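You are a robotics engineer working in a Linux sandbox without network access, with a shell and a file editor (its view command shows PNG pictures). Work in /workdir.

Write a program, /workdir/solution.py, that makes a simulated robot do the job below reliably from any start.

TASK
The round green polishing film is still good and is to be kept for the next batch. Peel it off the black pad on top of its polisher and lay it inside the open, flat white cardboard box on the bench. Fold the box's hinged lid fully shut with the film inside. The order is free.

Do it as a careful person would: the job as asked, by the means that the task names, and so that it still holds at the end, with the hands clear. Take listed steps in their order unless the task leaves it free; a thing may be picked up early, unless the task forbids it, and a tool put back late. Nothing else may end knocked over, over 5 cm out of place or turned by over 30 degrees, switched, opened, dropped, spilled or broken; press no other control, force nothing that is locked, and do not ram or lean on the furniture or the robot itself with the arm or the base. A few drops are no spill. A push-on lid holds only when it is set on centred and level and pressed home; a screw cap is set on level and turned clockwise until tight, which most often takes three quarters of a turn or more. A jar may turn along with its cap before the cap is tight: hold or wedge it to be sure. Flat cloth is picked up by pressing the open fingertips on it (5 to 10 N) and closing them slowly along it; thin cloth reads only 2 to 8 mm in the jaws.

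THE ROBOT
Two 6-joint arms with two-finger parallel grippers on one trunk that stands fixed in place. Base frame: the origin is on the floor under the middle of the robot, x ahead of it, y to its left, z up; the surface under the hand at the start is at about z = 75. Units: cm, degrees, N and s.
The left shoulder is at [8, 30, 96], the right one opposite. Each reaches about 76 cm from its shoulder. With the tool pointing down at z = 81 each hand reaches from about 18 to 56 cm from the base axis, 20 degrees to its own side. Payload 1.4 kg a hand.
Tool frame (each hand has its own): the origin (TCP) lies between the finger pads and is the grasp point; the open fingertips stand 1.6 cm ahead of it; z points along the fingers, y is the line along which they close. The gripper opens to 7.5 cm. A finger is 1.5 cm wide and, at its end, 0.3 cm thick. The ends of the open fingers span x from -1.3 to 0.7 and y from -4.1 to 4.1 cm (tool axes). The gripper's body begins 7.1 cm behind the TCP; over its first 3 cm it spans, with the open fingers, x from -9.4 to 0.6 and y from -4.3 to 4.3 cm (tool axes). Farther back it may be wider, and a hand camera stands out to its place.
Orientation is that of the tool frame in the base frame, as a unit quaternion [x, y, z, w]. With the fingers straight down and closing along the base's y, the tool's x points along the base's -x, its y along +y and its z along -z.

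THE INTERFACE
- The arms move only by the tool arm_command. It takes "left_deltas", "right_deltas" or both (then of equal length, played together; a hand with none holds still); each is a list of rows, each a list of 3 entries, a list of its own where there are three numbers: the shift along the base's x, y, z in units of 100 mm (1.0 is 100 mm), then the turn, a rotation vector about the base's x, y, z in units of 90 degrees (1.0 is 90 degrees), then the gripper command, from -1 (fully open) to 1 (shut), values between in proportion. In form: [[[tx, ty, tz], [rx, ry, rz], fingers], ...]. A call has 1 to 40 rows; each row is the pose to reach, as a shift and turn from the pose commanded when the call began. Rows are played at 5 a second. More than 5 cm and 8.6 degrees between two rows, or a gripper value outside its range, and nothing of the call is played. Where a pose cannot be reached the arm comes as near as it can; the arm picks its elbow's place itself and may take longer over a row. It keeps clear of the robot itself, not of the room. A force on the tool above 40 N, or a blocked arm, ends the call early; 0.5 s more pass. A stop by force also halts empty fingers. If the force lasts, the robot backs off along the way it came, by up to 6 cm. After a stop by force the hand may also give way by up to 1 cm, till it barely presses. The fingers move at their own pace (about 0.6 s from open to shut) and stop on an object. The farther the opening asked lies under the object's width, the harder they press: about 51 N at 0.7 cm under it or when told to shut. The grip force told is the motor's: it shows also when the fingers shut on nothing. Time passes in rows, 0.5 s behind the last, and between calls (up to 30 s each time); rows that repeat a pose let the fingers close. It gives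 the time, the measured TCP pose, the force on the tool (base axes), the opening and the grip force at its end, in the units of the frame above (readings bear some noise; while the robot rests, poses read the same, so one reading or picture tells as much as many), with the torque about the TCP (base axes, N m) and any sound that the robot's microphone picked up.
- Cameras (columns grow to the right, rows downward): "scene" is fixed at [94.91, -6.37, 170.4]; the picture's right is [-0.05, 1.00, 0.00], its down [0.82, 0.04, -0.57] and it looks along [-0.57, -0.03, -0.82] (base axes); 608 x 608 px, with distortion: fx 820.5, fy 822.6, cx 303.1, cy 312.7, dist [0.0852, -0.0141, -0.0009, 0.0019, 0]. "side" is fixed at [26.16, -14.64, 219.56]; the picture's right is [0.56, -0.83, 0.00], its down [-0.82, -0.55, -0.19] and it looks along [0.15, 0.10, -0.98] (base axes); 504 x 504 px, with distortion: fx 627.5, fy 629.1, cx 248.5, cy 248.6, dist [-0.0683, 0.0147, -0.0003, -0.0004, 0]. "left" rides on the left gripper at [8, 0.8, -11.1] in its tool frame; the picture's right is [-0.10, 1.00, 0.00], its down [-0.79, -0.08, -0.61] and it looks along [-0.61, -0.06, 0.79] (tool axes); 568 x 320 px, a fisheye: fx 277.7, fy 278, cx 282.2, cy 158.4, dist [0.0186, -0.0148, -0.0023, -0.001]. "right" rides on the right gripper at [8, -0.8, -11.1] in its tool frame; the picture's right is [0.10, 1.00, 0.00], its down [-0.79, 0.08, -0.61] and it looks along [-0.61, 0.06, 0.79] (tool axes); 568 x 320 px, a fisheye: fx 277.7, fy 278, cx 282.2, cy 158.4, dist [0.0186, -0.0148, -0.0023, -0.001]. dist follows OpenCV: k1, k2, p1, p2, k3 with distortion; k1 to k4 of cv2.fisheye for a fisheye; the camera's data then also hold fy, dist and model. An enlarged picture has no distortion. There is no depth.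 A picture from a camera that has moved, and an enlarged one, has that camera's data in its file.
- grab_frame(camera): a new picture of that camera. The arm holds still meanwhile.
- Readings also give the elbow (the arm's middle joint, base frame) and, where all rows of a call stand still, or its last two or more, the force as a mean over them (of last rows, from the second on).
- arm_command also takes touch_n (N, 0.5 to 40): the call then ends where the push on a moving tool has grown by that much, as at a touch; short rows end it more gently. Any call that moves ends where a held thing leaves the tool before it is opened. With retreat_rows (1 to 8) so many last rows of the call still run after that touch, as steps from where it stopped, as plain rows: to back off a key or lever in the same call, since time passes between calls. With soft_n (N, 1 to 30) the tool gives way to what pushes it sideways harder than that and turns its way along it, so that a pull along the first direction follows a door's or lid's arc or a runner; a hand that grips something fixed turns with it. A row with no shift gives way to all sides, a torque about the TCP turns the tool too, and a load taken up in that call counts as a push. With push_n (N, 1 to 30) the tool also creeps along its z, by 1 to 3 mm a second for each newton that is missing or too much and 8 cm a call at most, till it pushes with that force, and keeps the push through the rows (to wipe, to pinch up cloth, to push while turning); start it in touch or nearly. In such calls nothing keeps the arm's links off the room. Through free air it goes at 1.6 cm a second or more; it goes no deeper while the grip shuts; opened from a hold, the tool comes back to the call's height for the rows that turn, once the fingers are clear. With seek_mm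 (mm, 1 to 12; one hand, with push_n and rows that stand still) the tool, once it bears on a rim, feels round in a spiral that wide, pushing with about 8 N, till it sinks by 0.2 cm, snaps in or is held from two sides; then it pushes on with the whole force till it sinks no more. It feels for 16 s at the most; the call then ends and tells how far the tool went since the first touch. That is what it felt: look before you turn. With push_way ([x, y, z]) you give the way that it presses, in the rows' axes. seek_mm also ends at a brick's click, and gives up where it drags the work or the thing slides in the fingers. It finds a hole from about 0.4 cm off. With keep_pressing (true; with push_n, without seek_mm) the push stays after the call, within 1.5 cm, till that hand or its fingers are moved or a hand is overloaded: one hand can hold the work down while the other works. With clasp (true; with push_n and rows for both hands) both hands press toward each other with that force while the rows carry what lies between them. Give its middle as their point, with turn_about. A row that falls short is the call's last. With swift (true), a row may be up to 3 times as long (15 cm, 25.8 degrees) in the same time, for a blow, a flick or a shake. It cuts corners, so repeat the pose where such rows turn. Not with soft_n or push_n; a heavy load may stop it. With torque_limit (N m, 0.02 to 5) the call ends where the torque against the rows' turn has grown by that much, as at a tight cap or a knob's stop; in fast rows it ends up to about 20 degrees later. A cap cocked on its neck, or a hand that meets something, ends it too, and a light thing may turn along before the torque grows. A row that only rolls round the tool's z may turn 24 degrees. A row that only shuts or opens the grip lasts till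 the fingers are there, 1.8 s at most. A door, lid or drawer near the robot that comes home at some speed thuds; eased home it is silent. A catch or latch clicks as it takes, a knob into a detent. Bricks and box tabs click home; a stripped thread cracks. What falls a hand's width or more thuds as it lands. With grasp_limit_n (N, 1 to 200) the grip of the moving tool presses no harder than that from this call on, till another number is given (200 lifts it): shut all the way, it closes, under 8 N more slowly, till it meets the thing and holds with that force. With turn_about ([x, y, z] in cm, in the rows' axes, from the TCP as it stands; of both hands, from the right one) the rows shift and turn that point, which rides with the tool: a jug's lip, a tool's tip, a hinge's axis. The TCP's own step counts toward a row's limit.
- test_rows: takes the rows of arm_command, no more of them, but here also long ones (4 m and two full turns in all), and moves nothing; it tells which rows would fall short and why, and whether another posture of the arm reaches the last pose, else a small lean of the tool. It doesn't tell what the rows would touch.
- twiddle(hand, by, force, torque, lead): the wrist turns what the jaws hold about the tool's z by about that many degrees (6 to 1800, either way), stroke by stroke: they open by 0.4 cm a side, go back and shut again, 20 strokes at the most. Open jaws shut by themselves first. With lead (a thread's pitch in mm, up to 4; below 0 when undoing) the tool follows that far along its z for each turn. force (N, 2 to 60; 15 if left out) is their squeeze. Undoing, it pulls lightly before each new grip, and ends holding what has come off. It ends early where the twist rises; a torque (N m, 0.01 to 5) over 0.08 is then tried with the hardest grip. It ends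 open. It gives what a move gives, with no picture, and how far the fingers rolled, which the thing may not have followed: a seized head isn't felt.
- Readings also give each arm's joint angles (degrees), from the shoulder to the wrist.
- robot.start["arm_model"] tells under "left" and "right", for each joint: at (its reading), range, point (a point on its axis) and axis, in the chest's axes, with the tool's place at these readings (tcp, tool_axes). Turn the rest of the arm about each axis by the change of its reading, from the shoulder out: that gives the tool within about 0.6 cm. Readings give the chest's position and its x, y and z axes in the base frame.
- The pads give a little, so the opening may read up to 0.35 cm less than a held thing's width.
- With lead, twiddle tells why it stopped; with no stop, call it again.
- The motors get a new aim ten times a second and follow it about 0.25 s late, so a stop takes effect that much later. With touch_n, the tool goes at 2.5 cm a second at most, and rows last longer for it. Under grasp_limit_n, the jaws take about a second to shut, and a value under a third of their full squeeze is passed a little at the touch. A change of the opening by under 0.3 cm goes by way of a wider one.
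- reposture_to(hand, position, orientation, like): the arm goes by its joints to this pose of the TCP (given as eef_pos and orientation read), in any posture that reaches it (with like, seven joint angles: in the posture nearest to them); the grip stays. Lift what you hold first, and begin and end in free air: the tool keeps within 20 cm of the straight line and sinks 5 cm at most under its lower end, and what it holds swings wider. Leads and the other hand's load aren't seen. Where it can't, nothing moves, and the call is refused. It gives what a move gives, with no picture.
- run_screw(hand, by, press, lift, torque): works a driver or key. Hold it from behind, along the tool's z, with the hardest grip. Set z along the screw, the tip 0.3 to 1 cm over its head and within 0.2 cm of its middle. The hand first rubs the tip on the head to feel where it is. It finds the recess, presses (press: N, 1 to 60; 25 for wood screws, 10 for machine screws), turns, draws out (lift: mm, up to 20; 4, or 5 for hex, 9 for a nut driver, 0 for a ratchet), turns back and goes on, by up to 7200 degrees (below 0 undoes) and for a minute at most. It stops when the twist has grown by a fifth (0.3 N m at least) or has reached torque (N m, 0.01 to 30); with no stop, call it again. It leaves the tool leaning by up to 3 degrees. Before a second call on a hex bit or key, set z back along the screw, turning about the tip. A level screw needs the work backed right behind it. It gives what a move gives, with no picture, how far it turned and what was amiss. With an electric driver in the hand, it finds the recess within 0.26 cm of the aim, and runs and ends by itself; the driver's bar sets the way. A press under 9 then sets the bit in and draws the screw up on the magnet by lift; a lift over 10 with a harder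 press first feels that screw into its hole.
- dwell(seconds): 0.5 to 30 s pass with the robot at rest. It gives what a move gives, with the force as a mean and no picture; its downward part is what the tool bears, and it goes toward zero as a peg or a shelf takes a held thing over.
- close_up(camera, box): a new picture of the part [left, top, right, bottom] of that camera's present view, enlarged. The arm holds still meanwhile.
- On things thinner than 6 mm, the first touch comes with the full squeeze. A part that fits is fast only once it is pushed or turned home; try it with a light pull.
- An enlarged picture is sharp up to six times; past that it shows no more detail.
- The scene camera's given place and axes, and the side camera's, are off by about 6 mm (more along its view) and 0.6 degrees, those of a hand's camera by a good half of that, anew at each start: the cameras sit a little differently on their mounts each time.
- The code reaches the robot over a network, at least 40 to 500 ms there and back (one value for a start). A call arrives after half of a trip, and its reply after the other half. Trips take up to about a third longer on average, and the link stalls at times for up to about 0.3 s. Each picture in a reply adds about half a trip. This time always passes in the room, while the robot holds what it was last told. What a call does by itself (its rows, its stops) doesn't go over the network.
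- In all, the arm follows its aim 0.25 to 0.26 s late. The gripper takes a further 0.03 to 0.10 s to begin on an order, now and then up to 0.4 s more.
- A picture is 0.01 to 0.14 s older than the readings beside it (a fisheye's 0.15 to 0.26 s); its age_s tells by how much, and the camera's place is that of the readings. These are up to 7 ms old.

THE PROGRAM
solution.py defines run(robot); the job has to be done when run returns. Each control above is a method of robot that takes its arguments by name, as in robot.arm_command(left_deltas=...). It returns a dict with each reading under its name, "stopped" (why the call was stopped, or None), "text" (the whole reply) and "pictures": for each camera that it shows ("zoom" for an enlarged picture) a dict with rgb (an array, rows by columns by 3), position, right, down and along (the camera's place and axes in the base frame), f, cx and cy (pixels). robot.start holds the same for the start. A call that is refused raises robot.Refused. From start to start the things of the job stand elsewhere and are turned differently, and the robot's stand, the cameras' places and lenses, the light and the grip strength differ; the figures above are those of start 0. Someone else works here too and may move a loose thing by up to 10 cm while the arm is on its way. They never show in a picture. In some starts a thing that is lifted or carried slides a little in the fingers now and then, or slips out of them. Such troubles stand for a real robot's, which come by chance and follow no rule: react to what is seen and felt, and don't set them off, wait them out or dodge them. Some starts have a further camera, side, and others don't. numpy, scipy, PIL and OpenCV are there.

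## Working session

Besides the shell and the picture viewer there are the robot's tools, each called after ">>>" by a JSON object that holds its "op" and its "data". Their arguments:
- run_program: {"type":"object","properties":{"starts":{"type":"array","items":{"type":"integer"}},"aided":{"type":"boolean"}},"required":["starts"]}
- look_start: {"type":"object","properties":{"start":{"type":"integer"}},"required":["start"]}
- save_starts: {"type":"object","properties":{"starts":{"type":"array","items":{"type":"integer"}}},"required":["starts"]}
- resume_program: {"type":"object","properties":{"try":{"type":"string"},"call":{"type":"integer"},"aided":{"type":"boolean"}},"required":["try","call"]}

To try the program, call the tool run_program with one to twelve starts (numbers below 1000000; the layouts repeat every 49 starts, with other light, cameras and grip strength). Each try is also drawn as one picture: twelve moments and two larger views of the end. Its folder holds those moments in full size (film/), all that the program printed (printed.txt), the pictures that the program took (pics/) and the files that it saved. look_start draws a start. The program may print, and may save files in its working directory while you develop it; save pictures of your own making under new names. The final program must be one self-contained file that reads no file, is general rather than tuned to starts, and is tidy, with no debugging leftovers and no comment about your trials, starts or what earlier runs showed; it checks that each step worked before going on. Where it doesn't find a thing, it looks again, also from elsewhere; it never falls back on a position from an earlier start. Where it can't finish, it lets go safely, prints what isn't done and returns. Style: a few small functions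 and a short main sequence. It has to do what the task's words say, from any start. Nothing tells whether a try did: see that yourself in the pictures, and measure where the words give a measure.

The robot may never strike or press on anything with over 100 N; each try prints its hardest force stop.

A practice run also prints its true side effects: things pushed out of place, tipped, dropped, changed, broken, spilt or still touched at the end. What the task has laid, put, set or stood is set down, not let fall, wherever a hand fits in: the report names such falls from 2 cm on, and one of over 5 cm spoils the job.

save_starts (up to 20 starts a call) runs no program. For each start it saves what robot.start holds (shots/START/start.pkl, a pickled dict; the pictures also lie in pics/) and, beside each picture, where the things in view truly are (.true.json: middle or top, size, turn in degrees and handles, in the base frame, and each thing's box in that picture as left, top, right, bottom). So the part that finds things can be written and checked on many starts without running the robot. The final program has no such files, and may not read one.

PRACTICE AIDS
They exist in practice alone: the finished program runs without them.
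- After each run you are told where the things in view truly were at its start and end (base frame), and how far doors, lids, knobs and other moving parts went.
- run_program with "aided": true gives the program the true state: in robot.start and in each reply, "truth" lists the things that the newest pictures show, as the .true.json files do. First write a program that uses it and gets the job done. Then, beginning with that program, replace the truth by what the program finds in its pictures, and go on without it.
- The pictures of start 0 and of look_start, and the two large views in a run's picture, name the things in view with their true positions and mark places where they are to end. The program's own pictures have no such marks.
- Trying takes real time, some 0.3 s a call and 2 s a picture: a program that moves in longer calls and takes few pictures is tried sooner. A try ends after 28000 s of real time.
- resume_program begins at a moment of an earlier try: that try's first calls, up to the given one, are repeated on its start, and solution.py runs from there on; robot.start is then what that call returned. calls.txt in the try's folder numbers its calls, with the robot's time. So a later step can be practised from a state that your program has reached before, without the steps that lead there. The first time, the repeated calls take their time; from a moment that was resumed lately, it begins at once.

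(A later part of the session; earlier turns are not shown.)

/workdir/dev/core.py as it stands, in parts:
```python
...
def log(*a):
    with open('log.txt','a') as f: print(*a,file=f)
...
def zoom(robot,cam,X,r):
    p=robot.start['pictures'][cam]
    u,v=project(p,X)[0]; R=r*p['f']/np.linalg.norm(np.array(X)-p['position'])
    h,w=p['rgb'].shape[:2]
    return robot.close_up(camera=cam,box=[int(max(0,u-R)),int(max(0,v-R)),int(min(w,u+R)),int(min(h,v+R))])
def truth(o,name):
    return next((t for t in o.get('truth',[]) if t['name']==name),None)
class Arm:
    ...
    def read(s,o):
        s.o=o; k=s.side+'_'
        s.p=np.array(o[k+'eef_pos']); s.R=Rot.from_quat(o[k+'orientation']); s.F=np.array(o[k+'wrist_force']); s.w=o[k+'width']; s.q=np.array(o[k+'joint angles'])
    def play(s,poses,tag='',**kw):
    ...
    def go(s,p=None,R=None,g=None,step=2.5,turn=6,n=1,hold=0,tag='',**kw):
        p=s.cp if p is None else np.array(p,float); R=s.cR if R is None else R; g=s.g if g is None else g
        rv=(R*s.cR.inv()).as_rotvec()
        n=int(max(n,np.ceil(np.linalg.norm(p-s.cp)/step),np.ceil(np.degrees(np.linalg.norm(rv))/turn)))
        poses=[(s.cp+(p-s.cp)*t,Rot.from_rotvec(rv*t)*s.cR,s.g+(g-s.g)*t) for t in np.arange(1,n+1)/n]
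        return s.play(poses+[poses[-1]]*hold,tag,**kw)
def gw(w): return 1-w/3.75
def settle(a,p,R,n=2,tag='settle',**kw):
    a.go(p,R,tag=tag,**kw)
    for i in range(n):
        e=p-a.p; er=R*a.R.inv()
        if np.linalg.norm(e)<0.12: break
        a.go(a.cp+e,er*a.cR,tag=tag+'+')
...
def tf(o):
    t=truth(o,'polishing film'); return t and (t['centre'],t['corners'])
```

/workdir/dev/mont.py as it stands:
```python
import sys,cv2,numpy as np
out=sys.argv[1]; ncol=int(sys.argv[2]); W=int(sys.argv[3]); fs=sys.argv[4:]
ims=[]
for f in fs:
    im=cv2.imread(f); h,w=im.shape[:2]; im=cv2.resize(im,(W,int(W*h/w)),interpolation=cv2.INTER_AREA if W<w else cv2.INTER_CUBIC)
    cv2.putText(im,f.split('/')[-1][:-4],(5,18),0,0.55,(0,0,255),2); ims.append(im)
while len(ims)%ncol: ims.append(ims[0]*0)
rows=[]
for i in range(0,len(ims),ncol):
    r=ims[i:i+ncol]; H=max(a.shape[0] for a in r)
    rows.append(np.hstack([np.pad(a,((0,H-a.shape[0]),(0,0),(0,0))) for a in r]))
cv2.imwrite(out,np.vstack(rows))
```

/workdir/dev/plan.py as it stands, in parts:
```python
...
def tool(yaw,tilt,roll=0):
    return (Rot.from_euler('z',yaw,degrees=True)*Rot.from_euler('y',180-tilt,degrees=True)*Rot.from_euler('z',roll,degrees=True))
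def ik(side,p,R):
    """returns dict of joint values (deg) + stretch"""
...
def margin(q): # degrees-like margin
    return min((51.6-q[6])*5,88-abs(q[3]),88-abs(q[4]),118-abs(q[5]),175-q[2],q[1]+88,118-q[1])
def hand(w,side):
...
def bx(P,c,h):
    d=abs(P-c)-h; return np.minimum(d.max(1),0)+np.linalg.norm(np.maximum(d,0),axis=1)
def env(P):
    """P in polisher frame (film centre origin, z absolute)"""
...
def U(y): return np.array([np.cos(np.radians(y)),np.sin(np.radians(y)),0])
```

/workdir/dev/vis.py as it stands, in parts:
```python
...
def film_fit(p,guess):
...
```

View /workdir/dev/m.png

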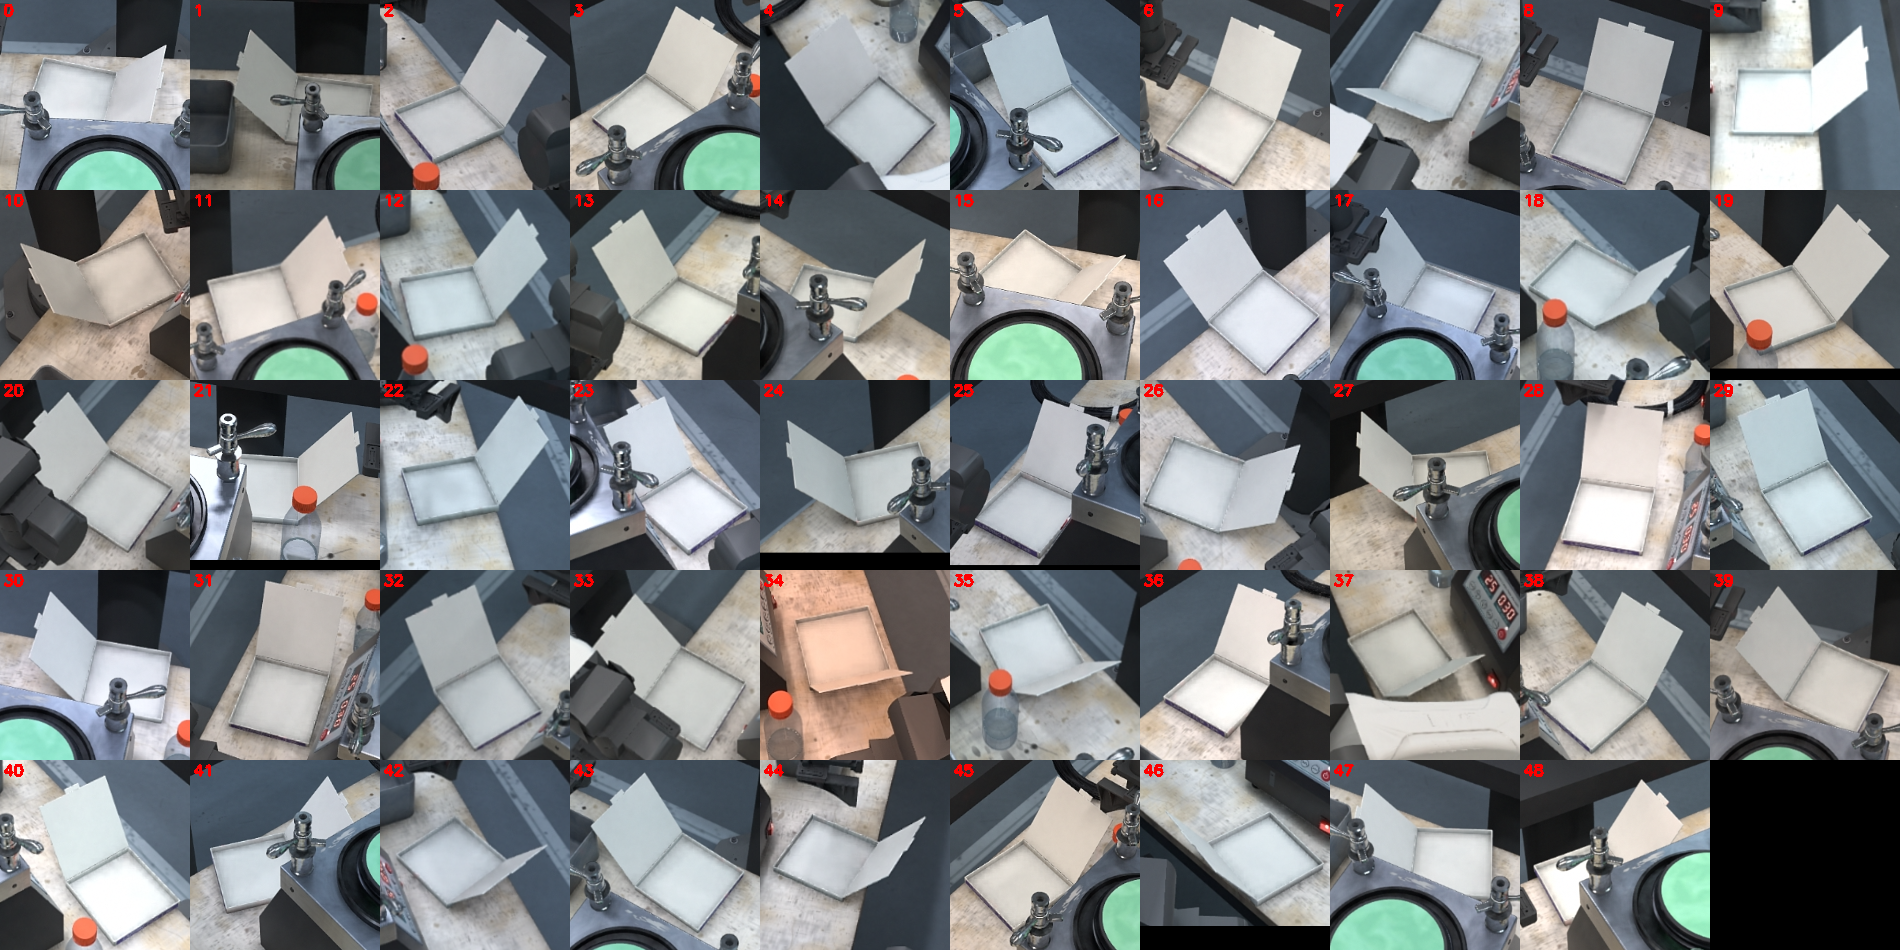

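```bash
cd /workdir/dev; cat >> plan.py <<'E'
def liddist(l,P,ang=125):
    Q=Rot.from_euler('z',-l['hinge'],degrees=True).apply(P-l['box']*[1,1,0])-[7,0,76.5]
    e=np.array([-np.cos(np.radians(ang)),0,np.sin(np.radians(ang))]); n=np.array([e[2],0,-e[0]])
    return bx(np.c_[Q@e,Q[:,1],Q@n],[7.5,0,0],[7.6,7.1,.1])
E
cat > t10.py <<'E'
exec(open('t7.py').read().split('for s in')[0])
def cl2(l,side,p,R,w):
    H,tag=plan.hand(w,side); k=tag!='tip'; W=R.apply(H[k])+p
    D=env(Rot.from_euler('z',-l['yaw'],degrees=True).apply(W-l['film']*[1,1,0])); D['lid']=liddist(l,W)
    n=min(D,key=lambda n:D[n].min()); return D[n].min(),n
for s,l in enumerate(L):
    side=1 if l['film'][1]>0 else -1
    roll=90*side
    if s in (16,24): roll=-90
    d=l['box'][:2]-[6,30*side]; bear=np.degrees(np.arctan2(d[1],d[0])); out=[]
    for tilt in (15,30,45):
        res=[]
        for h in range(-180,180,15):
            hd=l['hinge']+h; R=tool(hd,tilt,roll); p=l['box']-5.8*U(hd)+[0,0,2.2]
            m=min(margin(ik(side,p,R)),margin(ik(side,p+[0,0,11],R)))
            if m>4: c=cl2(l,side,p,R,1.5); res.append((round(min(c[0],5),1),-abs(round((hd-bear+180)%360-180)),c[1],h))
        out.append('%4.1f b%4d %-6s h%4d'%max(res) if res else None)
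    if abs((l['hinge']-l['yaw'])%360-180)<40 or s in (0,1,10,16,19,24,46,42,17,28): print(s,side,'hinge %4.0f'%((l['hinge']-l['yaw'])%360),'r %.0f'%np.hypot(*d),*out,sep=' | ')
E
time python3 t10.py
```

```text
0 | -1 | hinge   79 | r 41 |  5.0 b  -2 tub    h -60 |  5.0 b  -2 tub    h -60 |  5.0 b  -2 tub    h -60
1 | 1 | hinge  263 | r 44 |  5.0 b  -5 lid    h  60 |  5.0 b  -5 lid    h  60 |  5.0 b  -5 lid    h  60
2 | -1 | hinge  185 | r 40 |  2.2 b -98 lid    h 105 | -0.0 b -83 lid    h 120 |  0.0 b -83 lid    h 120
6 | -1 | hinge  178 | r 39 |  2.2 b -96 lid    h 105 | -0.0 b -81 lid    h 120 |  0.0 b -81 lid    h 120
8 | -1 | hinge  180 | r 40 |  2.2 b -98 lid    h 105 | -0.0 b -83 lid    h 120 |  0.0 b -83 lid    h 120
9 | -1 | hinge  178 | r 33 |  2.2 b -97 lid    h 105 |  1.5 b -97 lid    h 105 |  0.0 b -82 lid    h 120
10 | 1 | hinge  242 | r 42 |  5.0 b -14 lid    h  60 |  5.0 b  -1 body   h  45 |  5.0 b  -1 body   h  45
12 | -1 | hinge  175 | r 43 |  1.0 b -77 lid    h 135 | -0.1 b  -2 lid    h-150 | -0.1 b  -2 lid    h-150
13 | 1 | hinge  173 | r 45 |  1.0 b -71 lid    h-135 | -0.1 b  -4 lid    h 150 | -0.1 b  -4 lid    h 150
16 | 1 | hinge  186 | r 55 |  4.0 b -10 lid    h  90 |  4.7 b -10 body   h  90 |  4.7 b -10 body   h  90
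17 | -1 | hinge  268 | r 36 |  5.0 b -42 lid    h  75 |  5.0 b -42 lid    h  75 |  5.0 b -27 lid    h  90
19 | -1 | hinge  169 | r 60 |  2.7 b  -5 lid    h -90 |  2.9 b  -5 lid    h -90 |  3.2 b  -5 lid    h -90
20 | -1 | hinge  181 | r 42 |  1.2 b -84 lid    h 120 | -0.0 b -84 lid    h 120 | -0.1 b  -6 lid    h-150
22 | -1 | hinge  186 | r 37 |  1.2 b-108 lid    h 120 | -0.1 b  -3 lid    h-135 | -0.1 b  -3 lid    h-135
24 | 1 | hinge  237 | r 57 |  5.0 b -16 body   h  60 |  5.0 b -16 body   h  60 |  5.0 b  -1 body   h  45
28 | 1 | hinge   94 | r 40 |  5.0 b -45 lid    h -75 |  5.0 b -45 lid    h -75 |  5.0 b -30 lid    h -90
32 | 1 | hinge  161 | r 40 |  4.0 b -98 lid    h -90 |  1.5 b -83 lid    h-105 |  1.8 b -83 lid    h-105
33 | -1 | hinge  184 | r 39 |  2.2 b -94 lid    h 105 | -0.0 b -79 lid    h 120 |  0.0 b -79 lid    h 120
38 | -1 | hinge  195 | r 43 |  2.2 b -89 lid    h 105 | -0.0 b -74 lid    h 120 |  0.0 b -74 lid    h 120
42 | -1 | hinge  108 | r 39 |  3.7 b -16 tub    h -75 |  4.7 b -16 tub    h -75 |  5.0 b -16 lid    h -75
44 | -1 | hinge  163 | r 38 |  1.3 b-102 body   h 105 | -0.0 b -87 lid    h 120 |  0.0 b -87 lid    h 120
46 | 1 | hinge  170 | r 57 |  0.6 b -19 lid    h 105 |  0.5 b -19 lid    h 105 |  0.4 b -19 lid    h 105
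real	0m5.201s
user	0m5.233s
sys	0m0.078s
```

```bash
cd /workdir/dev; cat >> core.py <<'E'
WRIST=np.array([4.42,0,16.6])
def joints(sg,p,R):
    w=p-R.apply(WRIST)-[6,30*sg,96]; q1=np.arctan2(w[1],w[0])
    y,x,z=(Rot.from_euler('z',-q1)*R).as_euler('YXZ'); y%=2*np.pi
    return np.array([np.hypot(w[0],w[1])-2-7.41*np.sin(y),w[2]-7.41*np.cos(y),q1,y,x,z])
def pose(sg,j):
    R=Rot.from_euler('z',j[2])*Rot.from_euler('YXZ',j[3:]); r=j[0]+2+7.41*np.sin(j[3])
    return np.array([6+r*np.cos(j[2]),30*sg+r*np.sin(j[2]),96+j[1]+7.41*np.cos(j[3])])+R.apply(WRIST),R
def jgo(a,p,R,g=None,step=2.5,turn=6,tag='',**kw):
    sg=1 if a.side=='left' else -1; g=a.g if g is None else g
    j0,j1=joints(sg,a.cp,a.cR),joints(sg,np.array(p,float),R)
    n=int(np.ceil(1.15*max(np.linalg.norm(p-a.cp)/step,np.degrees((R*a.cR.inv()).magnitude())/turn,.5)))
    return a.play([(*pose(sg,j0+(j1-j0)*t),a.g+(g-a.g)*t) for t in np.arange(1,n+1)/n],tag,**kw)
E
cat > e4.py <<'E'
def run(robot):
    c=np.array(truth(robot.start,'polishing film')['centre'])
    B=np.array(truth(robot.start,'lapping film box')['centre'])*[1,1,0]+[0,0,75.2]
    a=Arm(robot,'right'); yaw=5; u=U(yaw)
    def shot(X,r=14):
        p=robot.grab_frame(camera='right')['pictures']['right']; o=zoom(robot,'scene',X,r); log('   film',tf(o)); return p,o
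    a.go(a.cp+[0,0,12],tag='up')
    jgo(a,[48,-14,114],tool(yaw,45),g=1,tag='look')
    R=tool(yaw,66); tip=c-1.8*u
    p=tip-R.apply([0.5,0,1.6])+[0,0,.7]
    a.go(p-6*u+[0,0,6],R,tag='pre')
    a.go(p+[0,0,1.5],R,tag='above')
    a.go(p+[0,0,-1.2],step=0.3,tag='down')
    a.go(a.cp-5.3*u,step=0.3,tag='drag')
    a.go(a.cp+[0,0,4]+.8*u,step=0.5,tag='lift')
    R=tool(yaw,72,-90)
    a.go(c-15*u+[0,0,8],tool(yaw,60,0),tag='back')
    a.go(c-15*u+[0,0,5],R,g=gw(2.6),tag='roll'); p=robot.grab_frame(camera='right')['pictures']['right']
    f=film_fit(p,c-4*u); log(f); f=f[0]
    t=f-6.4*u+[0,0,.6]
    a.go(t-3.5*u+[0,0,.6],R,tag='pregrasp')
    settle(a,t,R,tag='in',step=0.6)
    a.go(g=1,n=5,hold=4,tag='close'); shot(c-6*u)
    a.go(a.cp+[0,0,4],step=0.5,tag='lift')
    a.go(a.cp+[0,0,4]-12*u,step=1.5,tag='lift')
    hd=-85; v=U(hd); R=tool(hd,15,-90)
    jgo(a,B+[-2,0,28],Rot.from_euler('y',-30,degrees=True)*R,tag='over')
    jgo(a,B+1.5*v+[0,0,15],R,tag='hover'); p,o=shot(B+[0,0,6],16)
    log('rel',R.inv().apply(np.array(tf(o)[0])-a.p))
E
cat core.py vis.py e4.py > ../solution.py
```

```text
(no output)
```

>>> {"op": "run_program", "data": {"starts": [2], "aided": true}}

```text
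start 2: the program ran to its end; ended at 40 s after 22 calls; force stops 0; side effects: film green is still touched; picture: runs/008_start2/film.png
truly, at the start (base frame, cm): polishing film middle [71.8, -6.9, 101.9]; lapping film box middle [41.7, -11.3, 75.7], turned 95.0 degrees; film box lid middle [30.7, -12.3, 82.3], turned to 125.0 degrees (shut 0.0, open 125.0); waste water tub middle [51.0, -38.5, 80.0], turned -90.0 degrees; mains switch middle [53.4, 33.4, 78.5], turned to 12.0 degrees (shut -12.0, open 12.0); short-tailed cable coil middle [37.4, 42.3, 76.1], turned -90.0 degrees; mains switch middle [53.9, -15.2, 78.5], turned to 12.0 degrees (shut -12.0, open 12.0); mode key middle [55.4, 47.4, 87.0], slid to -0.0 (shut 0.0, open 0.1); start key middle [55.9, -12.5, 87.0], slid to -0.0 (shut 0.0, open 0.1); masking tape roll middle [59.4, 22.3, 76.0], turned -60.0 degrees; bottle cap middle [56.3, 11.7, 90.2], turned -70.0 degrees; front right clamp lever middle [59.7, 32.4, 104.3], turned to 112.0 degrees (shut 0.0, open 115.0); water bottle middle [56.3, 11.7, 82.8], turned -70.0 degrees; clear key middle [55.9, -10.3, 87.0], slid to -0.0 (shut 0.0, open 0.1); cable tail middle [52.1, 50.4, 77.2]; jog key middle [56.0, -8.0, 87.0], slid to -0.0 (shut 0.0, open 0.1)
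truly, at the end (base frame, cm): polishing film middle [41.7, -14.3, 85.0]; lapping film box middle [41.7, -11.3, 75.7], turned 95.0 degrees; film box lid middle [30.7, -12.3, 82.3], turned to 125.0 degrees (shut 0.0, open 125.0); start key middle [55.9, -12.5, 87.0], slid to -0.0 (shut 0.0, open 0.1); clear key middle [55.9, -10.3, 87.0], slid to -0.0 (shut 0.0, open 0.1); jog key middle [56.0, -8.0, 87.0], slid to -0.0 (shut 0.0, open 0.1); down key middle [56.0, -5.8, 87.0], slid to -0.0 (shut 0.0, open 0.1); mains switch middle [53.9, -15.2, 78.5], turned to 12.0 degrees (shut -12.0, open 12.0); up key middle [56.0, -3.5, 87.0], slid to -0.0 (shut 0.0, open 0.1); mains switch middle [53.4, 33.4, 78.5], turned to 12.0 degrees (shut -12.0, open 12.0); short-tailed cable coil middle [37.4, 42.3, 76.1], turned -90.0 degrees; mode key middle [56.1, -1.3, 87.0], slid to -0.0 (shut 0.0, open 0.1); mode key middle [55.4, 47.4, 87.0], slid to -0.0 (shut 0.0, open 0.1); masking tape roll middle [59.4, 22.3, 76.0], turned -60.0 degrees; bottle cap middle [56.3, 11.7, 90.2], turned -70.0 degrees; front right clamp lever middle [61.9, -17.9, 104.3], turned to 0.0 degrees (shut 0.0, open 115.0)
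truly, parts that move: film box lid turns from 0 (shut) to 125 (open) degrees: 125 at the start, 125 to 125 on the way, 125 at the end; mains switch turns from -12 (shut) to 12 (open) degrees: 12 at the start, 12 to 12 on the way, 12 at the end; mains switch turns from -12 (shut) to 12 (open) degrees: 12 at the start, 12 to 12 on the way, 12 at the end; mode key slides from 0 (shut) to 1 (open) mm: -0 at the start, -0 to -0 on the way, -0 at the end; start key slides from 0 (shut) to 1 (open) mm: -0 at the start, -0 to -0 on the way, -0 at the end; front right clamp lever turns from 0 (shut) to 115 (open) degrees: 112 at the start, 0 to 112 on the way, 0 at the end; clear key slides from 0 (shut) to 1 (open) mm: -0 at the start, -0 to -0 on the way, -0 at the end; jog key slides from 0 (shut) to 1 (open) mm: -0 at the start, -0 to -0 on the way, -0 at the end
```

```bash
cd /workdir; r=runs/008_start2; tail -n 12 $r/log.txt | cut -c1-200; tail -n 4 $r/calls.txt; cat $r/pics/000_scene.json; cd dev; cat > e5.py <<'E'
SC={k:(np.array(v) if isinstance(v,list) else v) for k,v in SCENEJSON.items()}; SC['rgb']=np.zeros((608,608,3))
def run(robot):
    B=np.array([41.7,-11.3,75.2]); robot.start.setdefault('pictures',{})['scene']=SC
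    a=Arm(robot,'right'); hd=-85; v=U(hd); R=tool(hd,15,-90); a.cp,a.cR,a.g=B+1.5*v+[0,0,15],R,1
    def shot(X,r=13):
        p=robot.grab_frame(camera='right')['pictures']['right']; o=zoom(robot,'scene',X,r); log('   film',tf(o),truth(o,'lapping film box')['centre']); return p,o
    X=B+[0,0,4]
    a.go(B+2*v+[0,0,11.6],step=.6,tag='down'); shot(X)
    for al,h in ((0,9.8),(-1.8,7.3),(-3,5),(-3.9,3)):
        a.go(B+al*v+[0,0,h],step=.5,tag='roll'); shot(X)
    a.go(g=gw(1.5),n=5,hold=2,tag='open'); shot(X)
    a.go(a.cp+[0,0,3],step=.4,tag='up'); shot(X)
    a.go(a.cp+[0,0,7],step=1,tag='up'); shot(X)
E
(cat core.py vis.py; echo "SCENEJSON=$(cat ../$r/pics/000_scene.json)"; cat e5.py) > ../solution.py
```

```text
(array([ 68.89,  -7.68, 102.12]), array([ 1.64, -1.54]), np.float64(0.3428246140029791))
pregrasp t 23.6 cmd [ 59.03  -8.55 103.32] p [ 58.97  -8.47 103.76] dR [ 0.35 -0.43 -0.35] w 2.64  
in t 25.4 cmd [ 62.52  -8.24 102.72] p [ 62.28  -8.29 103.22] dR [ 0.47 -0.54 -0.37] w 2.64  
in+ t 26.2 cmd [ 62.75  -8.19 102.22] p [ 62.54  -8.21 102.69] dR [ 0.59 -0.43 -0.17] w 2.64  
close t 29.0 cmd [ 62.75  -8.19 102.22] p [ 62.69  -8.16 103.11] dR [ 0.9  -1.18 -0.27] w 0.13  
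   film ([68.3, -7.8, 102.0], [[72.7, -12.4, 101.9], [72.9, -3.4, 101.9], [63.9, -3.3, 102.1], [63.7, -12.2, 102.1]])
lift t 31.5 cmd [ 62.75  -8.19 106.22] p [ 62.82  -8.09 105.05] dR [-0.48  0.85 -0.3 ] w 0.13  
lift t 33.9 cmd [ 50.8   -9.24 110.22] p [ 51.26  -9.04 110.22] dR [ 0.   -0.17  0.22] w 0.13  
over t 38.1 cmd [ 39.7 -11.3 103.2] p [ 39.66 -11.38 103.22] dR [-0.4  -0.18  0.63] w 0.13  
hover t 40.1 cmd [ 41.83 -12.79  90.2 ] p [ 41.7  -12.87  90.48] dR [-0.4  -0.28  0.01] w 0.13  
   film ([41.7, -14.3, 85.0], [[48.0, -13.8, 84.3], [48.0, -13.6, 85.9], [35.8, -14.6, 87.2], [35.5, -15.4, 84.1]])
rel [0.12 0.04 5.66]
19 38.1 s arm_command
20 40.1 s arm_command
21 40.2 s grab_frame
22 40.3 s close_up
{"position": [79.96, 64.81, 147.82], "right": [-0.8976, 0.4409, 0.0], "down": [0.2028, 0.4128, -0.8879], "along": [-0.3915, -0.797, -0.4599], "f": 660.9, "cx": 303.1, "cy": 312.7, "fy": 662.6, "dist": [0.0852, -0.0141, -0.0009, 0.0019, 0], "model": "radial", "age_s": 0.135}
```

>>> {"op": "resume_program", "data": {"try": "runs/008_start2", "call": 20, "aided": true}}

```text
start 2: the program ran to its end; ended at 63 s after 24 calls; force stops 0; side effects: none; picture: runs/009_start2/film.png
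truly, at the start (base frame, cm): polishing film middle [71.8, -6.9, 101.9]; lapping film box middle [41.7, -11.3, 75.7], turned 95.0 degrees; film box lid middle [30.7, -12.3, 82.3], turned to 125.0 degrees (shut 0.0, open 125.0); waste water tub middle [51.0, -38.5, 80.0], turned -90.0 degrees; mains switch middle [53.4, 33.4, 78.5], turned to 12.0 degrees (shut -12.0, open 12.0); short-tailed cable coil middle [37.4, 42.3, 76.1], turned -90.0 degrees; mains switch middle [53.9, -15.2, 78.5], turned to 12.0 degrees (shut -12.0, open 12.0); mode key middle [55.4, 47.4, 87.0], slid to -0.0 (shut 0.0, open 0.1); start key middle [55.9, -12.5, 87.0], slid to -0.0 (shut 0.0, open 0.1); masking tape roll middle [59.4, 22.3, 76.0], turned -60.0 degrees; bottle cap middle [56.3, 11.7, 90.2], turned -70.0 degrees; front right clamp lever middle [59.7, 32.4, 104.3], turned to 112.0 degrees (shut 0.0, open 115.0); water bottle middle [56.3, 11.7, 82.8], turned -70.0 degrees; clear key middle [55.9, -10.3, 87.0], slid to -0.0 (shut 0.0, open 0.1); cable tail middle [52.1, 50.4, 77.2]; jog key middle [56.0, -8.0, 87.0], slid to -0.0 (shut 0.0, open 0.1)
truly, at the end (base frame, cm): polishing film middle [41.6, -11.7, 75.4]; lapping film box middle [41.7, -11.3, 75.7], turned 95.0 degrees; film box lid middle [30.7, -12.3, 82.3], turned to 125.0 degrees (shut 0.0, open 125.0); jog key middle [56.0, -8.0, 87.0], slid to -0.0 (shut 0.0, open 0.1); clear key middle [55.9, -10.3, 87.0], slid to -0.0 (shut 0.0, open 0.1); down key middle [56.0, -5.8, 87.0], slid to -0.0 (shut 0.0, open 0.1); start key middle [55.9, -12.5, 87.0], slid to -0.0 (shut 0.0, open 0.1); up key middle [56.0, -3.5, 87.0], slid to -0.0 (shut 0.0, open 0.1); mode key middle [56.1, -1.3, 87.0], slid to -0.0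 (shut 0.0, open 0.1); mains switch middle [53.9, -15.2, 78.5], turned to 12.0 degrees (shut -12.0, open 12.0); mains switch middle [53.4, 33.4, 78.5], turned to 12.0 degrees (shut -12.0, open 12.0); short-tailed cable coil middle [37.4, 42.3, 76.1], turned -90.0 degrees; mode key middle [55.4, 47.4, 87.0], slid to -0.0 (shut 0.0, open 0.1); masking tape roll middle [59.4, 22.3, 76.0], turned -60.0 degrees; bottle cap middle [56.3, 11.7, 90.2], turned -70.0 degrees; water bottle middle [56.3, 11.7, 82.8], turned -70.0 degrees
truly, parts that move: film box lid turns from 0 (shut) to 125 (open) degrees: 125 at the start, 125 to 125 on the way, 125 at the end; mains switch turns from -12 (shut) to 12 (open) degrees: 12 at the start, 12 to 12 on the way, 12 at the end; mains switch turns from -12 (shut) to 12 (open) degrees: 12 at the start, 12 to 12 on the way, 12 at the end; mode key slides from 0 (shut) to 1 (open) mm: -0 at the start, -0 to -0 on the way, -0 at the end; start key slides from 0 (shut) to 1 (open) mm: -0 at the start, -0 to -0 on the way, -0 at the end; front right clamp lever turns from 0 (shut) to 115 (open) degrees: 112 at the start, 0 to 112 on the way, 112 at the end; clear key slides from 0 (shut) to 1 (open) mm: -0 at the start, -0 to -0 on the way, -0 at the end; jog key slides from 0 (shut) to 1 (open) mm: -0 at the start, -0 to -0 on the way, -0 at the end
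```

```bash
cd /workdir; r=runs/009_start2; cut -c1-210 $r/log.txt; z=($r/pics/*zoom.png); h=($r/pics/*right.png); python3 dev/mont.py dev/m.png 4 400 ${z[@]:0:8} ${h[1]} ${h[3]} ${h[5]} ${h[-1]}
```

```text
down t 41.7 cmd [ 41.87 -13.29  86.8 ] p [ 41.93 -13.13  87.37] dR [-0.27 -0.73  0.07] w 0.13  
   film ([41.9, -14.5, 81.9], [[48.3, -14.3, 81.4], [48.2, -14.1, 83.0], [35.6, -15.0, 82.4], [35.7, -15.2, 80.8]]) [41.7, -11.3, 75.7]
roll t 43.8 cmd [ 41.7 -11.3  85. ] p [ 41.76 -11.68  85.4 ] dR [-0.64 -0.15  0.22] w 0.13  
   film ([41.9, -14.1, 80.2], [[47.1, -15.8, 77.1], [47.6, -12.7, 82.5], [35.9, -13.2, 82.0], [37.0, -16.2, 76.6]]) [41.7, -11.3, 75.7]
roll t 46.0 cmd [41.54 -9.51 82.5 ] p [41.61 -9.94 82.92] dR [-0.76 -0.03  0.32] w 0.13  
   film ([41.8, -12.9, 78.1], [[46.0, -16.4, 75.4], [47.4, -10.9, 80.0], [35.7, -11.6, 79.5], [37.0, -15.9, 75.5]]) [41.7, -11.3, 75.7]
roll t 48.2 cmd [41.44 -8.31 80.2 ] p [41.44 -8.68 80.66] dR [-0.76 -0.03  0.32] w 0.13  
   film ([41.7, -12.3, 76.6], [[45.9, -16.4, 75.4], [47.3, -9.6, 77.7], [35.6, -10.4, 77.2], [37.0, -16.0, 75.4]]) [41.7, -11.3, 75.7]
roll t 50.1 cmd [41.36 -7.41 78.2 ] p [41.39 -7.69 78.68] dR [-0.52 -0.13  0.33] w 0.13  
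   film ([41.7, -11.9, 75.8], [[45.9, -16.4, 75.4], [46.3, -7.9, 76.9], [36.4, -8.6, 76.6], [37.0, -16.0, 75.4]]) [41.7, -11.3, 75.7]
open t 58.4 cmd [41.36 -7.41 78.2 ] p [41.47 -7.77 78.7 ] dR [-0.52 -0.13  0.33] w 1.52  
   film ([41.7, -11.9, 76.3], [[47.0, -15.1, 75.4], [46.4, -8.0, 77.6], [36.3, -8.9, 77.7], [38.2, -17.1, 75.4]]) [41.7, -11.3, 75.7]
up t 60.9 cmd [41.36 -7.41 81.2 ] p [41.16 -7.7  80.37] dR [-0.8   0.87  0.08] w 1.52  
   film ([41.6, -12.0, 76.9], [[45.9, -16.3, 75.4], [46.2, -8.2, 78.7], [36.2, -9.3, 78.7], [36.9, -16.1, 75.5]]) [41.7, -11.3, 75.7]
up t 63.1 cmd [41.36 -7.41 88.2 ] p [41.29 -7.6  87.34] dR [-0.8   0.87  0.08] w 1.52  
   film ([41.6, -11.7, 75.4], [[47.2, -8.7, 75.5], [38.7, -6.0, 75.4], [36.0, -14.6, 75.4], [44.6, -17.3, 75.4]]) [41.7, -11.3, 75.7]
```

View /workdir/dev/m.png

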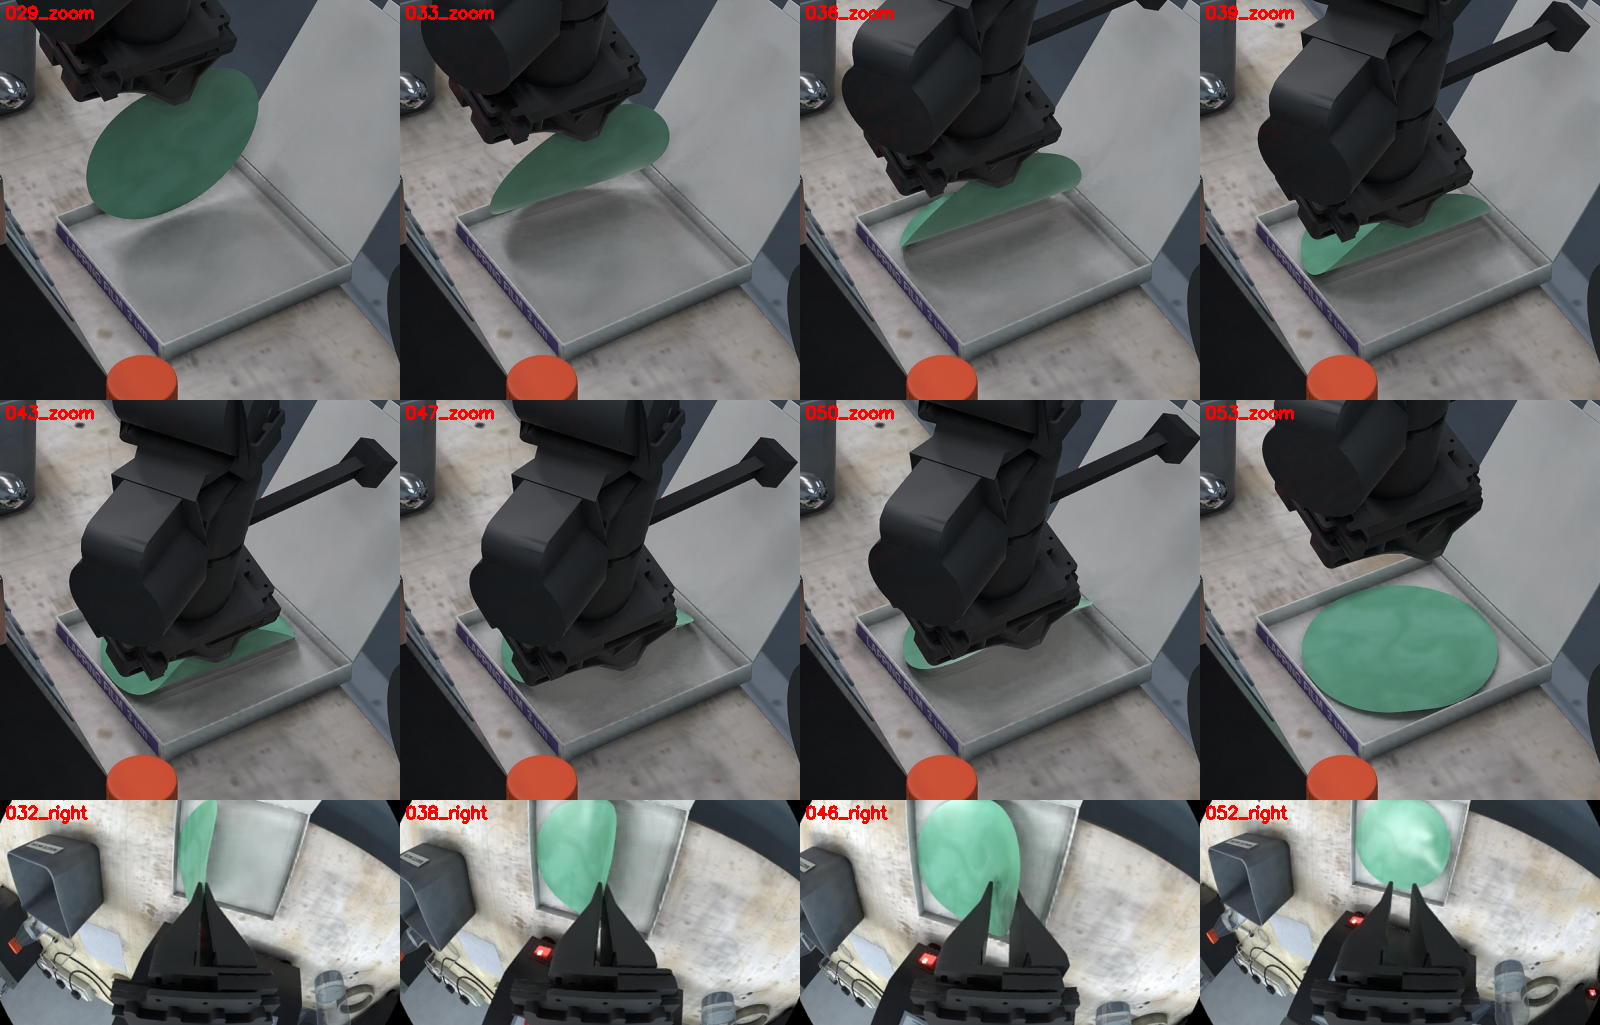

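```bash
cd /workdir/dev; cat > e6.py <<'E'
SC={k:(np.array(v) if isinstance(v,list) else v) for k,v in SCENEJSON.items()}; SC['rgb']=np.zeros((608,608,3))
def run(robot):
    B=np.array([41.7,-11.3,75.2]); robot.start.setdefault('pictures',{})['scene']=SC
    o=zoom(robot,'scene',B,8); log(truth(o,'polishing film'))
    robot.dwell(seconds=10)
    o=zoom(robot,'scene',B,8); log(truth(o,'polishing film'))
    robot.close_up(camera='right',box=[180,0,400,140])
E
(cat core.py vis.py; echo "SCENEJSON=$(cat ../runs/008_start2/pics/000_scene.json)"; cat e6.py) > ../solution.py; tail -n 3 ../runs/009_start2/calls.txt
```

```text
42 63.1 s arm_command
43 63.2 s grab_frame
44 63.3 s close_up
```

>>> {"op": "resume_program", "data": {"try": "runs/009_start2", "call": 42, "aided": true}}

```text
start 2: the program ran to its end; ended at 69 s after 4 calls; force stops 0; side effects: none; picture: runs/010_start2/film.png
truly, at the start (base frame, cm): polishing film middle [71.8, -6.9, 101.9]; lapping film box middle [41.7, -11.3, 75.7], turned 95.0 degrees; film box lid middle [30.7, -12.3, 82.3], turned to 125.0 degrees (shut 0.0, open 125.0); waste water tub middle [51.0, -38.5, 80.0], turned -90.0 degrees; mains switch middle [53.4, 33.4, 78.5], turned to 12.0 degrees (shut -12.0, open 12.0); short-tailed cable coil middle [37.4, 42.3, 76.1], turned -90.0 degrees; mains switch middle [53.9, -15.2, 78.5], turned to 12.0 degrees (shut -12.0, open 12.0); mode key middle [55.4, 47.4, 87.0], slid to -0.0 (shut 0.0, open 0.1); start key middle [55.9, -12.5, 87.0], slid to -0.0 (shut 0.0, open 0.1); masking tape roll middle [59.4, 22.3, 76.0], turned -60.0 degrees; bottle cap middle [56.3, 11.7, 90.2], turned -70.0 degrees; front right clamp lever middle [59.7, 32.4,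 104.3], turned to 112.0 degrees (shut 0.0, open 115.0); water bottle middle [56.3, 11.7, 82.8], turned -70.0 degrees; clear key middle [55.9, -10.3, 87.0], slid to -0.0 (shut 0.0, open 0.1); cable tail middle [52.1, 50.4, 77.2]; jog key middle [56.0, -8.0, 87.0], slid to -0.0 (shut 0.0, open 0.1)
truly, at the end (base frame, cm): polishing film middle [41.6, -11.7, 75.4]; lapping film box middle [41.7, -11.3, 75.7], turned 95.0 degrees; film box lid middle [30.7, -12.3, 82.3], turned to 125.0 degrees (shut 0.0, open 125.0); jog key middle [56.0, -8.0, 87.0], slid to -0.0 (shut 0.0, open 0.1); clear key middle [55.9, -10.3, 87.0], slid to -0.0 (shut 0.0, open 0.1); down key middle [56.0, -5.8, 87.0], slid to -0.0 (shut 0.0, open 0.1); start key middle [55.9, -12.5, 87.0], slid to -0.0 (shut 0.0, open 0.1); up key middle [56.0, -3.5, 87.0], slid to -0.0 (shut 0.0, open 0.1); mode key middle [56.1, -1.3, 87.0], slid to -0.0 (shut 0.0, open 0.1); mains switch middle [53.9, -15.2, 78.5], turned to 12.0 degrees (shut -12.0, open 12.0); start key middle [55.4, 36.2, 87.0], slid to -0.0 (shut 0.0, open 0.1); mains switch middle [53.4, 33.4, 78.5], turned to 12.0 degrees (shut -12.0, open 12.0); short-tailed cable coil middle [37.4, 42.3, 76.1], turned -90.0 degrees; mode key middle [55.4, 47.4, 87.0], slid to -0.0 (shut 0.0, open 0.1); masking tape roll middle [59.4, 22.3, 76.0], turned -60.0 degrees; bottle cap middle [56.3, 11.7, 90.2], turned -70.0 degrees
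truly, parts that move: film box lid turns from 0 (shut) to 125 (open) degrees: 125 at the start, 125 to 125 on the way, 125 at the end; mains switch turns from -12 (shut) to 12 (open) degrees: 12 at the start, 12 to 12 on the way, 12 at the end; mains switch turns from -12 (shut) to 12 (open) degrees: 12 at the start, 12 to 12 on the way, 12 at the end; mode key slides from 0 (shut) to 1 (open) mm: -0 at the start, -0 to -0 on the way, -0 at the end; start key slides from 0 (shut) to 1 (open) mm: -0 at the start, -0 to -0 on the way, -0 at the end; front right clamp lever turns from 0 (shut) to 115 (open) degrees: 112 at the start, 112 to 112 on the way, 112 at the end; clear key slides from 0 (shut) to 1 (open) mm: -0 at the start, -0 to -0 on the way, -0 at the end; jog key slides from 0 (shut) to 1 (open) mm: -0 at the start, -0 to -0 on the way, -0 at the end
```

```bash
cd /workdir; r=runs/010_start2; cut -c1-250 $r/log.txt; python3 dev/mont.py dev/m.png 3 520 $r/pics/*zoom.png
```

```text
{'name': 'polishing film', 'centre': [41.6, -11.7, 75.4], 'corners': [[46.3, -7.4, 75.4], [37.3, -7.0, 75.4], [37.0, -16.0, 75.4], [45.9, -16.3, 75.4]], 'top_z': 75.6}
{'name': 'polishing film', 'centre': [41.6, -11.7, 75.4], 'corners': [[46.3, -7.4, 75.4], [37.3, -7.0, 75.4], [37.0, -16.0, 75.4], [45.9, -16.3, 75.4]], 'top_z': 75.6}
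```

View /workdir/dev/m.png

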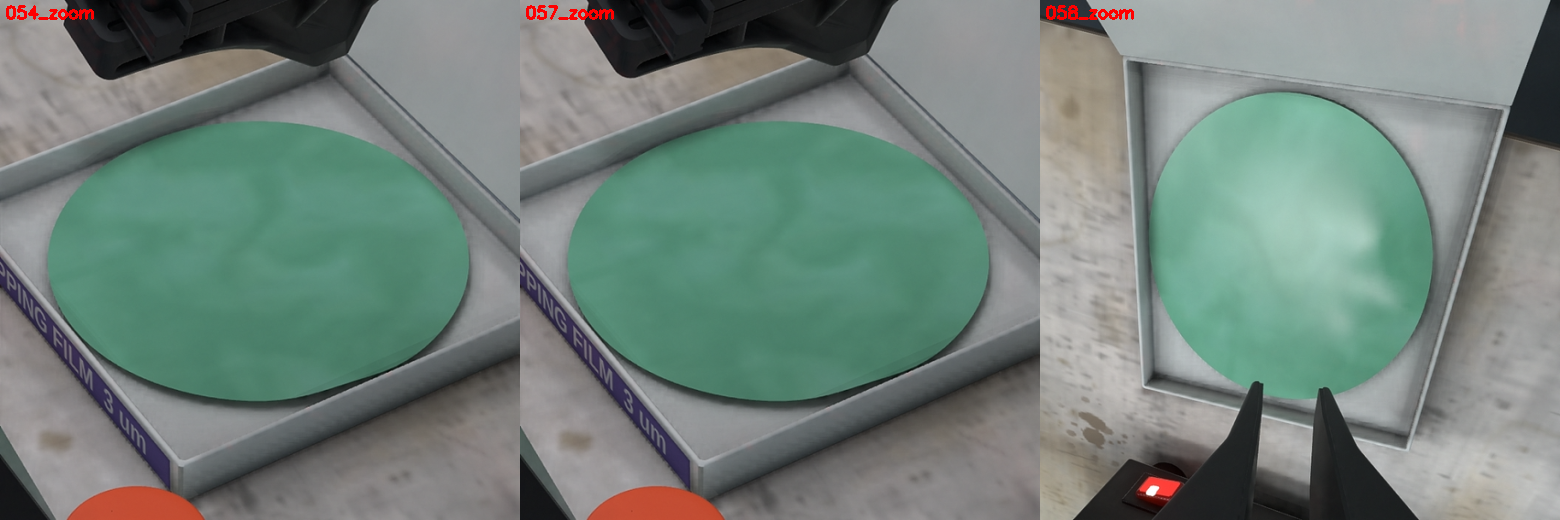

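```bash
cd /workdir/dev; cat > e7.py <<'E'
SC={k:(np.array(v) if isinstance(v,list) else v) for k,v in SCENEJSON.items()}; SC['rgb']=np.zeros((608,608,3))
def run(robot):
    B=np.array([41.7,-11.3,75.2]); robot.start.setdefault('pictures',{})['scene']=SC
    a=Arm(robot,'right'); a.cp,a.cR,a.g=np.array([41.36,-7.41,88.2]),tool(-85,15,-90),gw(1.5)
    H=np.array([34.7,-11.9,76.5]); u=U(5); R=tool(5,20,-90)
    def shot(pic=True):
        o=zoom(robot,'scene',B+[-3,0,5],16); b=truth(o,'lapping film box'); l=truth(o,'film box lid'); log('   ',b and (b['centre'],b['yaw'],b['tilt']),l and l['now'])
    def at(ang,rho,off=0.5):
        t=np.radians(ang); e=np.cos(t)*u+[0,0,np.sin(t)]; n=-np.sin(t)*u+[0,0,np.cos(t)]
        return H+rho*e+off*n-R.apply([0,0,1.6])
    jgo(a,np.array([38,-11,98.]),Rot.from_euler('y',-20,degrees=True)*a.cR,g=1,tag='up')
    jgo(a,at(135,12)+[0,0,11],R,tag='over')
    a.go(at(135,12),tag='behind'); shot()
    for a0,a1 in ((135,110),(110,80),(80,45),(45,15),(15,5)):
        a.play([(at(t,12),R,1) for t in np.arange(a0,a1-.1,-2.5)],tag='arc%d'%a1); shot()
    a.go(at(0,12,-1),step=.3,tag='press'); shot()
    a.go(at(0,12,6),step=.5,tag='up'); shot()
    robot.dwell(seconds=5); shot()
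E
(cat core.py vis.py; echo "SCENEJSON=$(cat ../runs/008_start2/pics/000_scene.json)"; cat e7.py) > ../solution.py
```

```text
(no output)
```

>>> {"op": "resume_program", "data": {"try": "runs/009_start2", "call": 42, "aided": true}}

```text
start 2: the program ran to its end; ended at 93 s after 20 calls; force stops 0; side effects: none; picture: runs/011_start2/film.png
truly, at the start (base frame, cm): polishing film middle [71.8, -6.9, 101.9]; lapping film box middle [41.7, -11.3, 75.7], turned 95.0 degrees; film box lid middle [30.7, -12.3, 82.3], turned to 125.0 degrees (shut 0.0, open 125.0); waste water tub middle [51.0, -38.5, 80.0], turned -90.0 degrees; mains switch middle [53.4, 33.4, 78.5], turned to 12.0 degrees (shut -12.0, open 12.0); short-tailed cable coil middle [37.4, 42.3, 76.1], turned -90.0 degrees; mains switch middle [53.9, -15.2, 78.5], turned to 12.0 degrees (shut -12.0, open 12.0); mode key middle [55.4, 47.4, 87.0], slid to -0.0 (shut 0.0, open 0.1); start key middle [55.9, -12.5, 87.0], slid to -0.0 (shut 0.0, open 0.1); masking tape roll middle [59.4, 22.3, 76.0], turned -60.0 degrees; bottle cap middle [56.3, 11.7, 90.2], turned -70.0 degrees; front right clamp lever middle [59.7, 32.4, 104.3], turned to 112.0 degrees (shut 0.0, open 115.0); water bottle middle [56.3, 11.7, 82.8], turned -70.0 degrees; clear key middle [55.9, -10.3, 87.0], slid to -0.0 (shut 0.0, open 0.1); cable tail middle [52.1, 50.4, 77.2]; jog key middle [56.0, -8.0, 87.0], slid to -0.0 (shut 0.0, open 0.1)
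truly, at the end (base frame, cm): polishing film middle [45.9, -11.7, 75.5]; lapping film box middle [46.0, -11.3, 75.7], turned 94.0 degrees; film box lid middle [46.1, -11.3, 76.5], turned to -0.0 degrees (shut 0.0, open 125.0); mains switch middle [53.9, -15.2, 78.5], turned to 12.0 degrees (shut -12.0, open 12.0); start key middle [55.9, -12.5, 87.0], slid to -0.0 (shut 0.0, open 0.1); clear key middle [55.9, -10.3, 87.0], slid to -0.0 (shut 0.0, open 0.1); jog key middle [56.0, -8.0, 87.0], slid to -0.0 (shut 0.0, open 0.1); down key middle [56.0, -5.8, 87.0], slid to -0.0 (shut 0.0, open 0.1); up key middle [56.0, -3.5, 87.0], slid to -0.0 (shut 0.0, open 0.1); mode key middle [56.1, -1.3, 87.0], slid to -0.0 (shut 0.0, open 0.1); start key middle [55.4, 36.2, 87.0], slid to -0.0 (shut 0.0, open 0.1); mains switch middle [53.4, 33.4, 78.5], turned to 12.0 degrees (shut -12.0, open 12.0); short-tailed cable coil middle [37.4, 42.3, 76.1], turned -90.0 degrees; mode key middle [55.4, 47.4, 87.0], slid to -0.0 (shut 0.0, open 0.1); second fibre polisher middle [68.6, -7.2, 91.2], turned -91.0 degrees; masking tape roll middle [59.4, 22.3, 76.0], turned -60.0 degrees
truly, parts that move: film box lid turns from 0 (shut) to 125 (open) degrees: 125 at the start, -0 to 125 on the way, -0 at the end; mains switch turns from -12 (shut) to 12 (open) degrees: 12 at the start, 12 to 12 on the way, 12 at the end; mains switch turns from -12 (shut) to 12 (open) degrees: 12 at the start, 12 to 12 on the way, 12 at the end; mode key slides from 0 (shut) to 1 (open) mm: -0 at the start, -0 to -0 on the way, -0 at the end; start key slides from 0 (shut) to 1 (open) mm: -0 at the start, -0 to -0 on the way, -0 at the end; front right clamp lever turns from 0 (shut) to 115 (open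) degrees: 112 at the start, 112 to 112 on the way, 112 at the end; clear key slides from 0 (shut) to 1 (open) mm: -0 at the start, -0 to -0 on the way, -0 at the end; jog key slides from 0 (shut) to 1 (open) mm: -0 at the start, -0 to -0 on the way, -0 at the end
```

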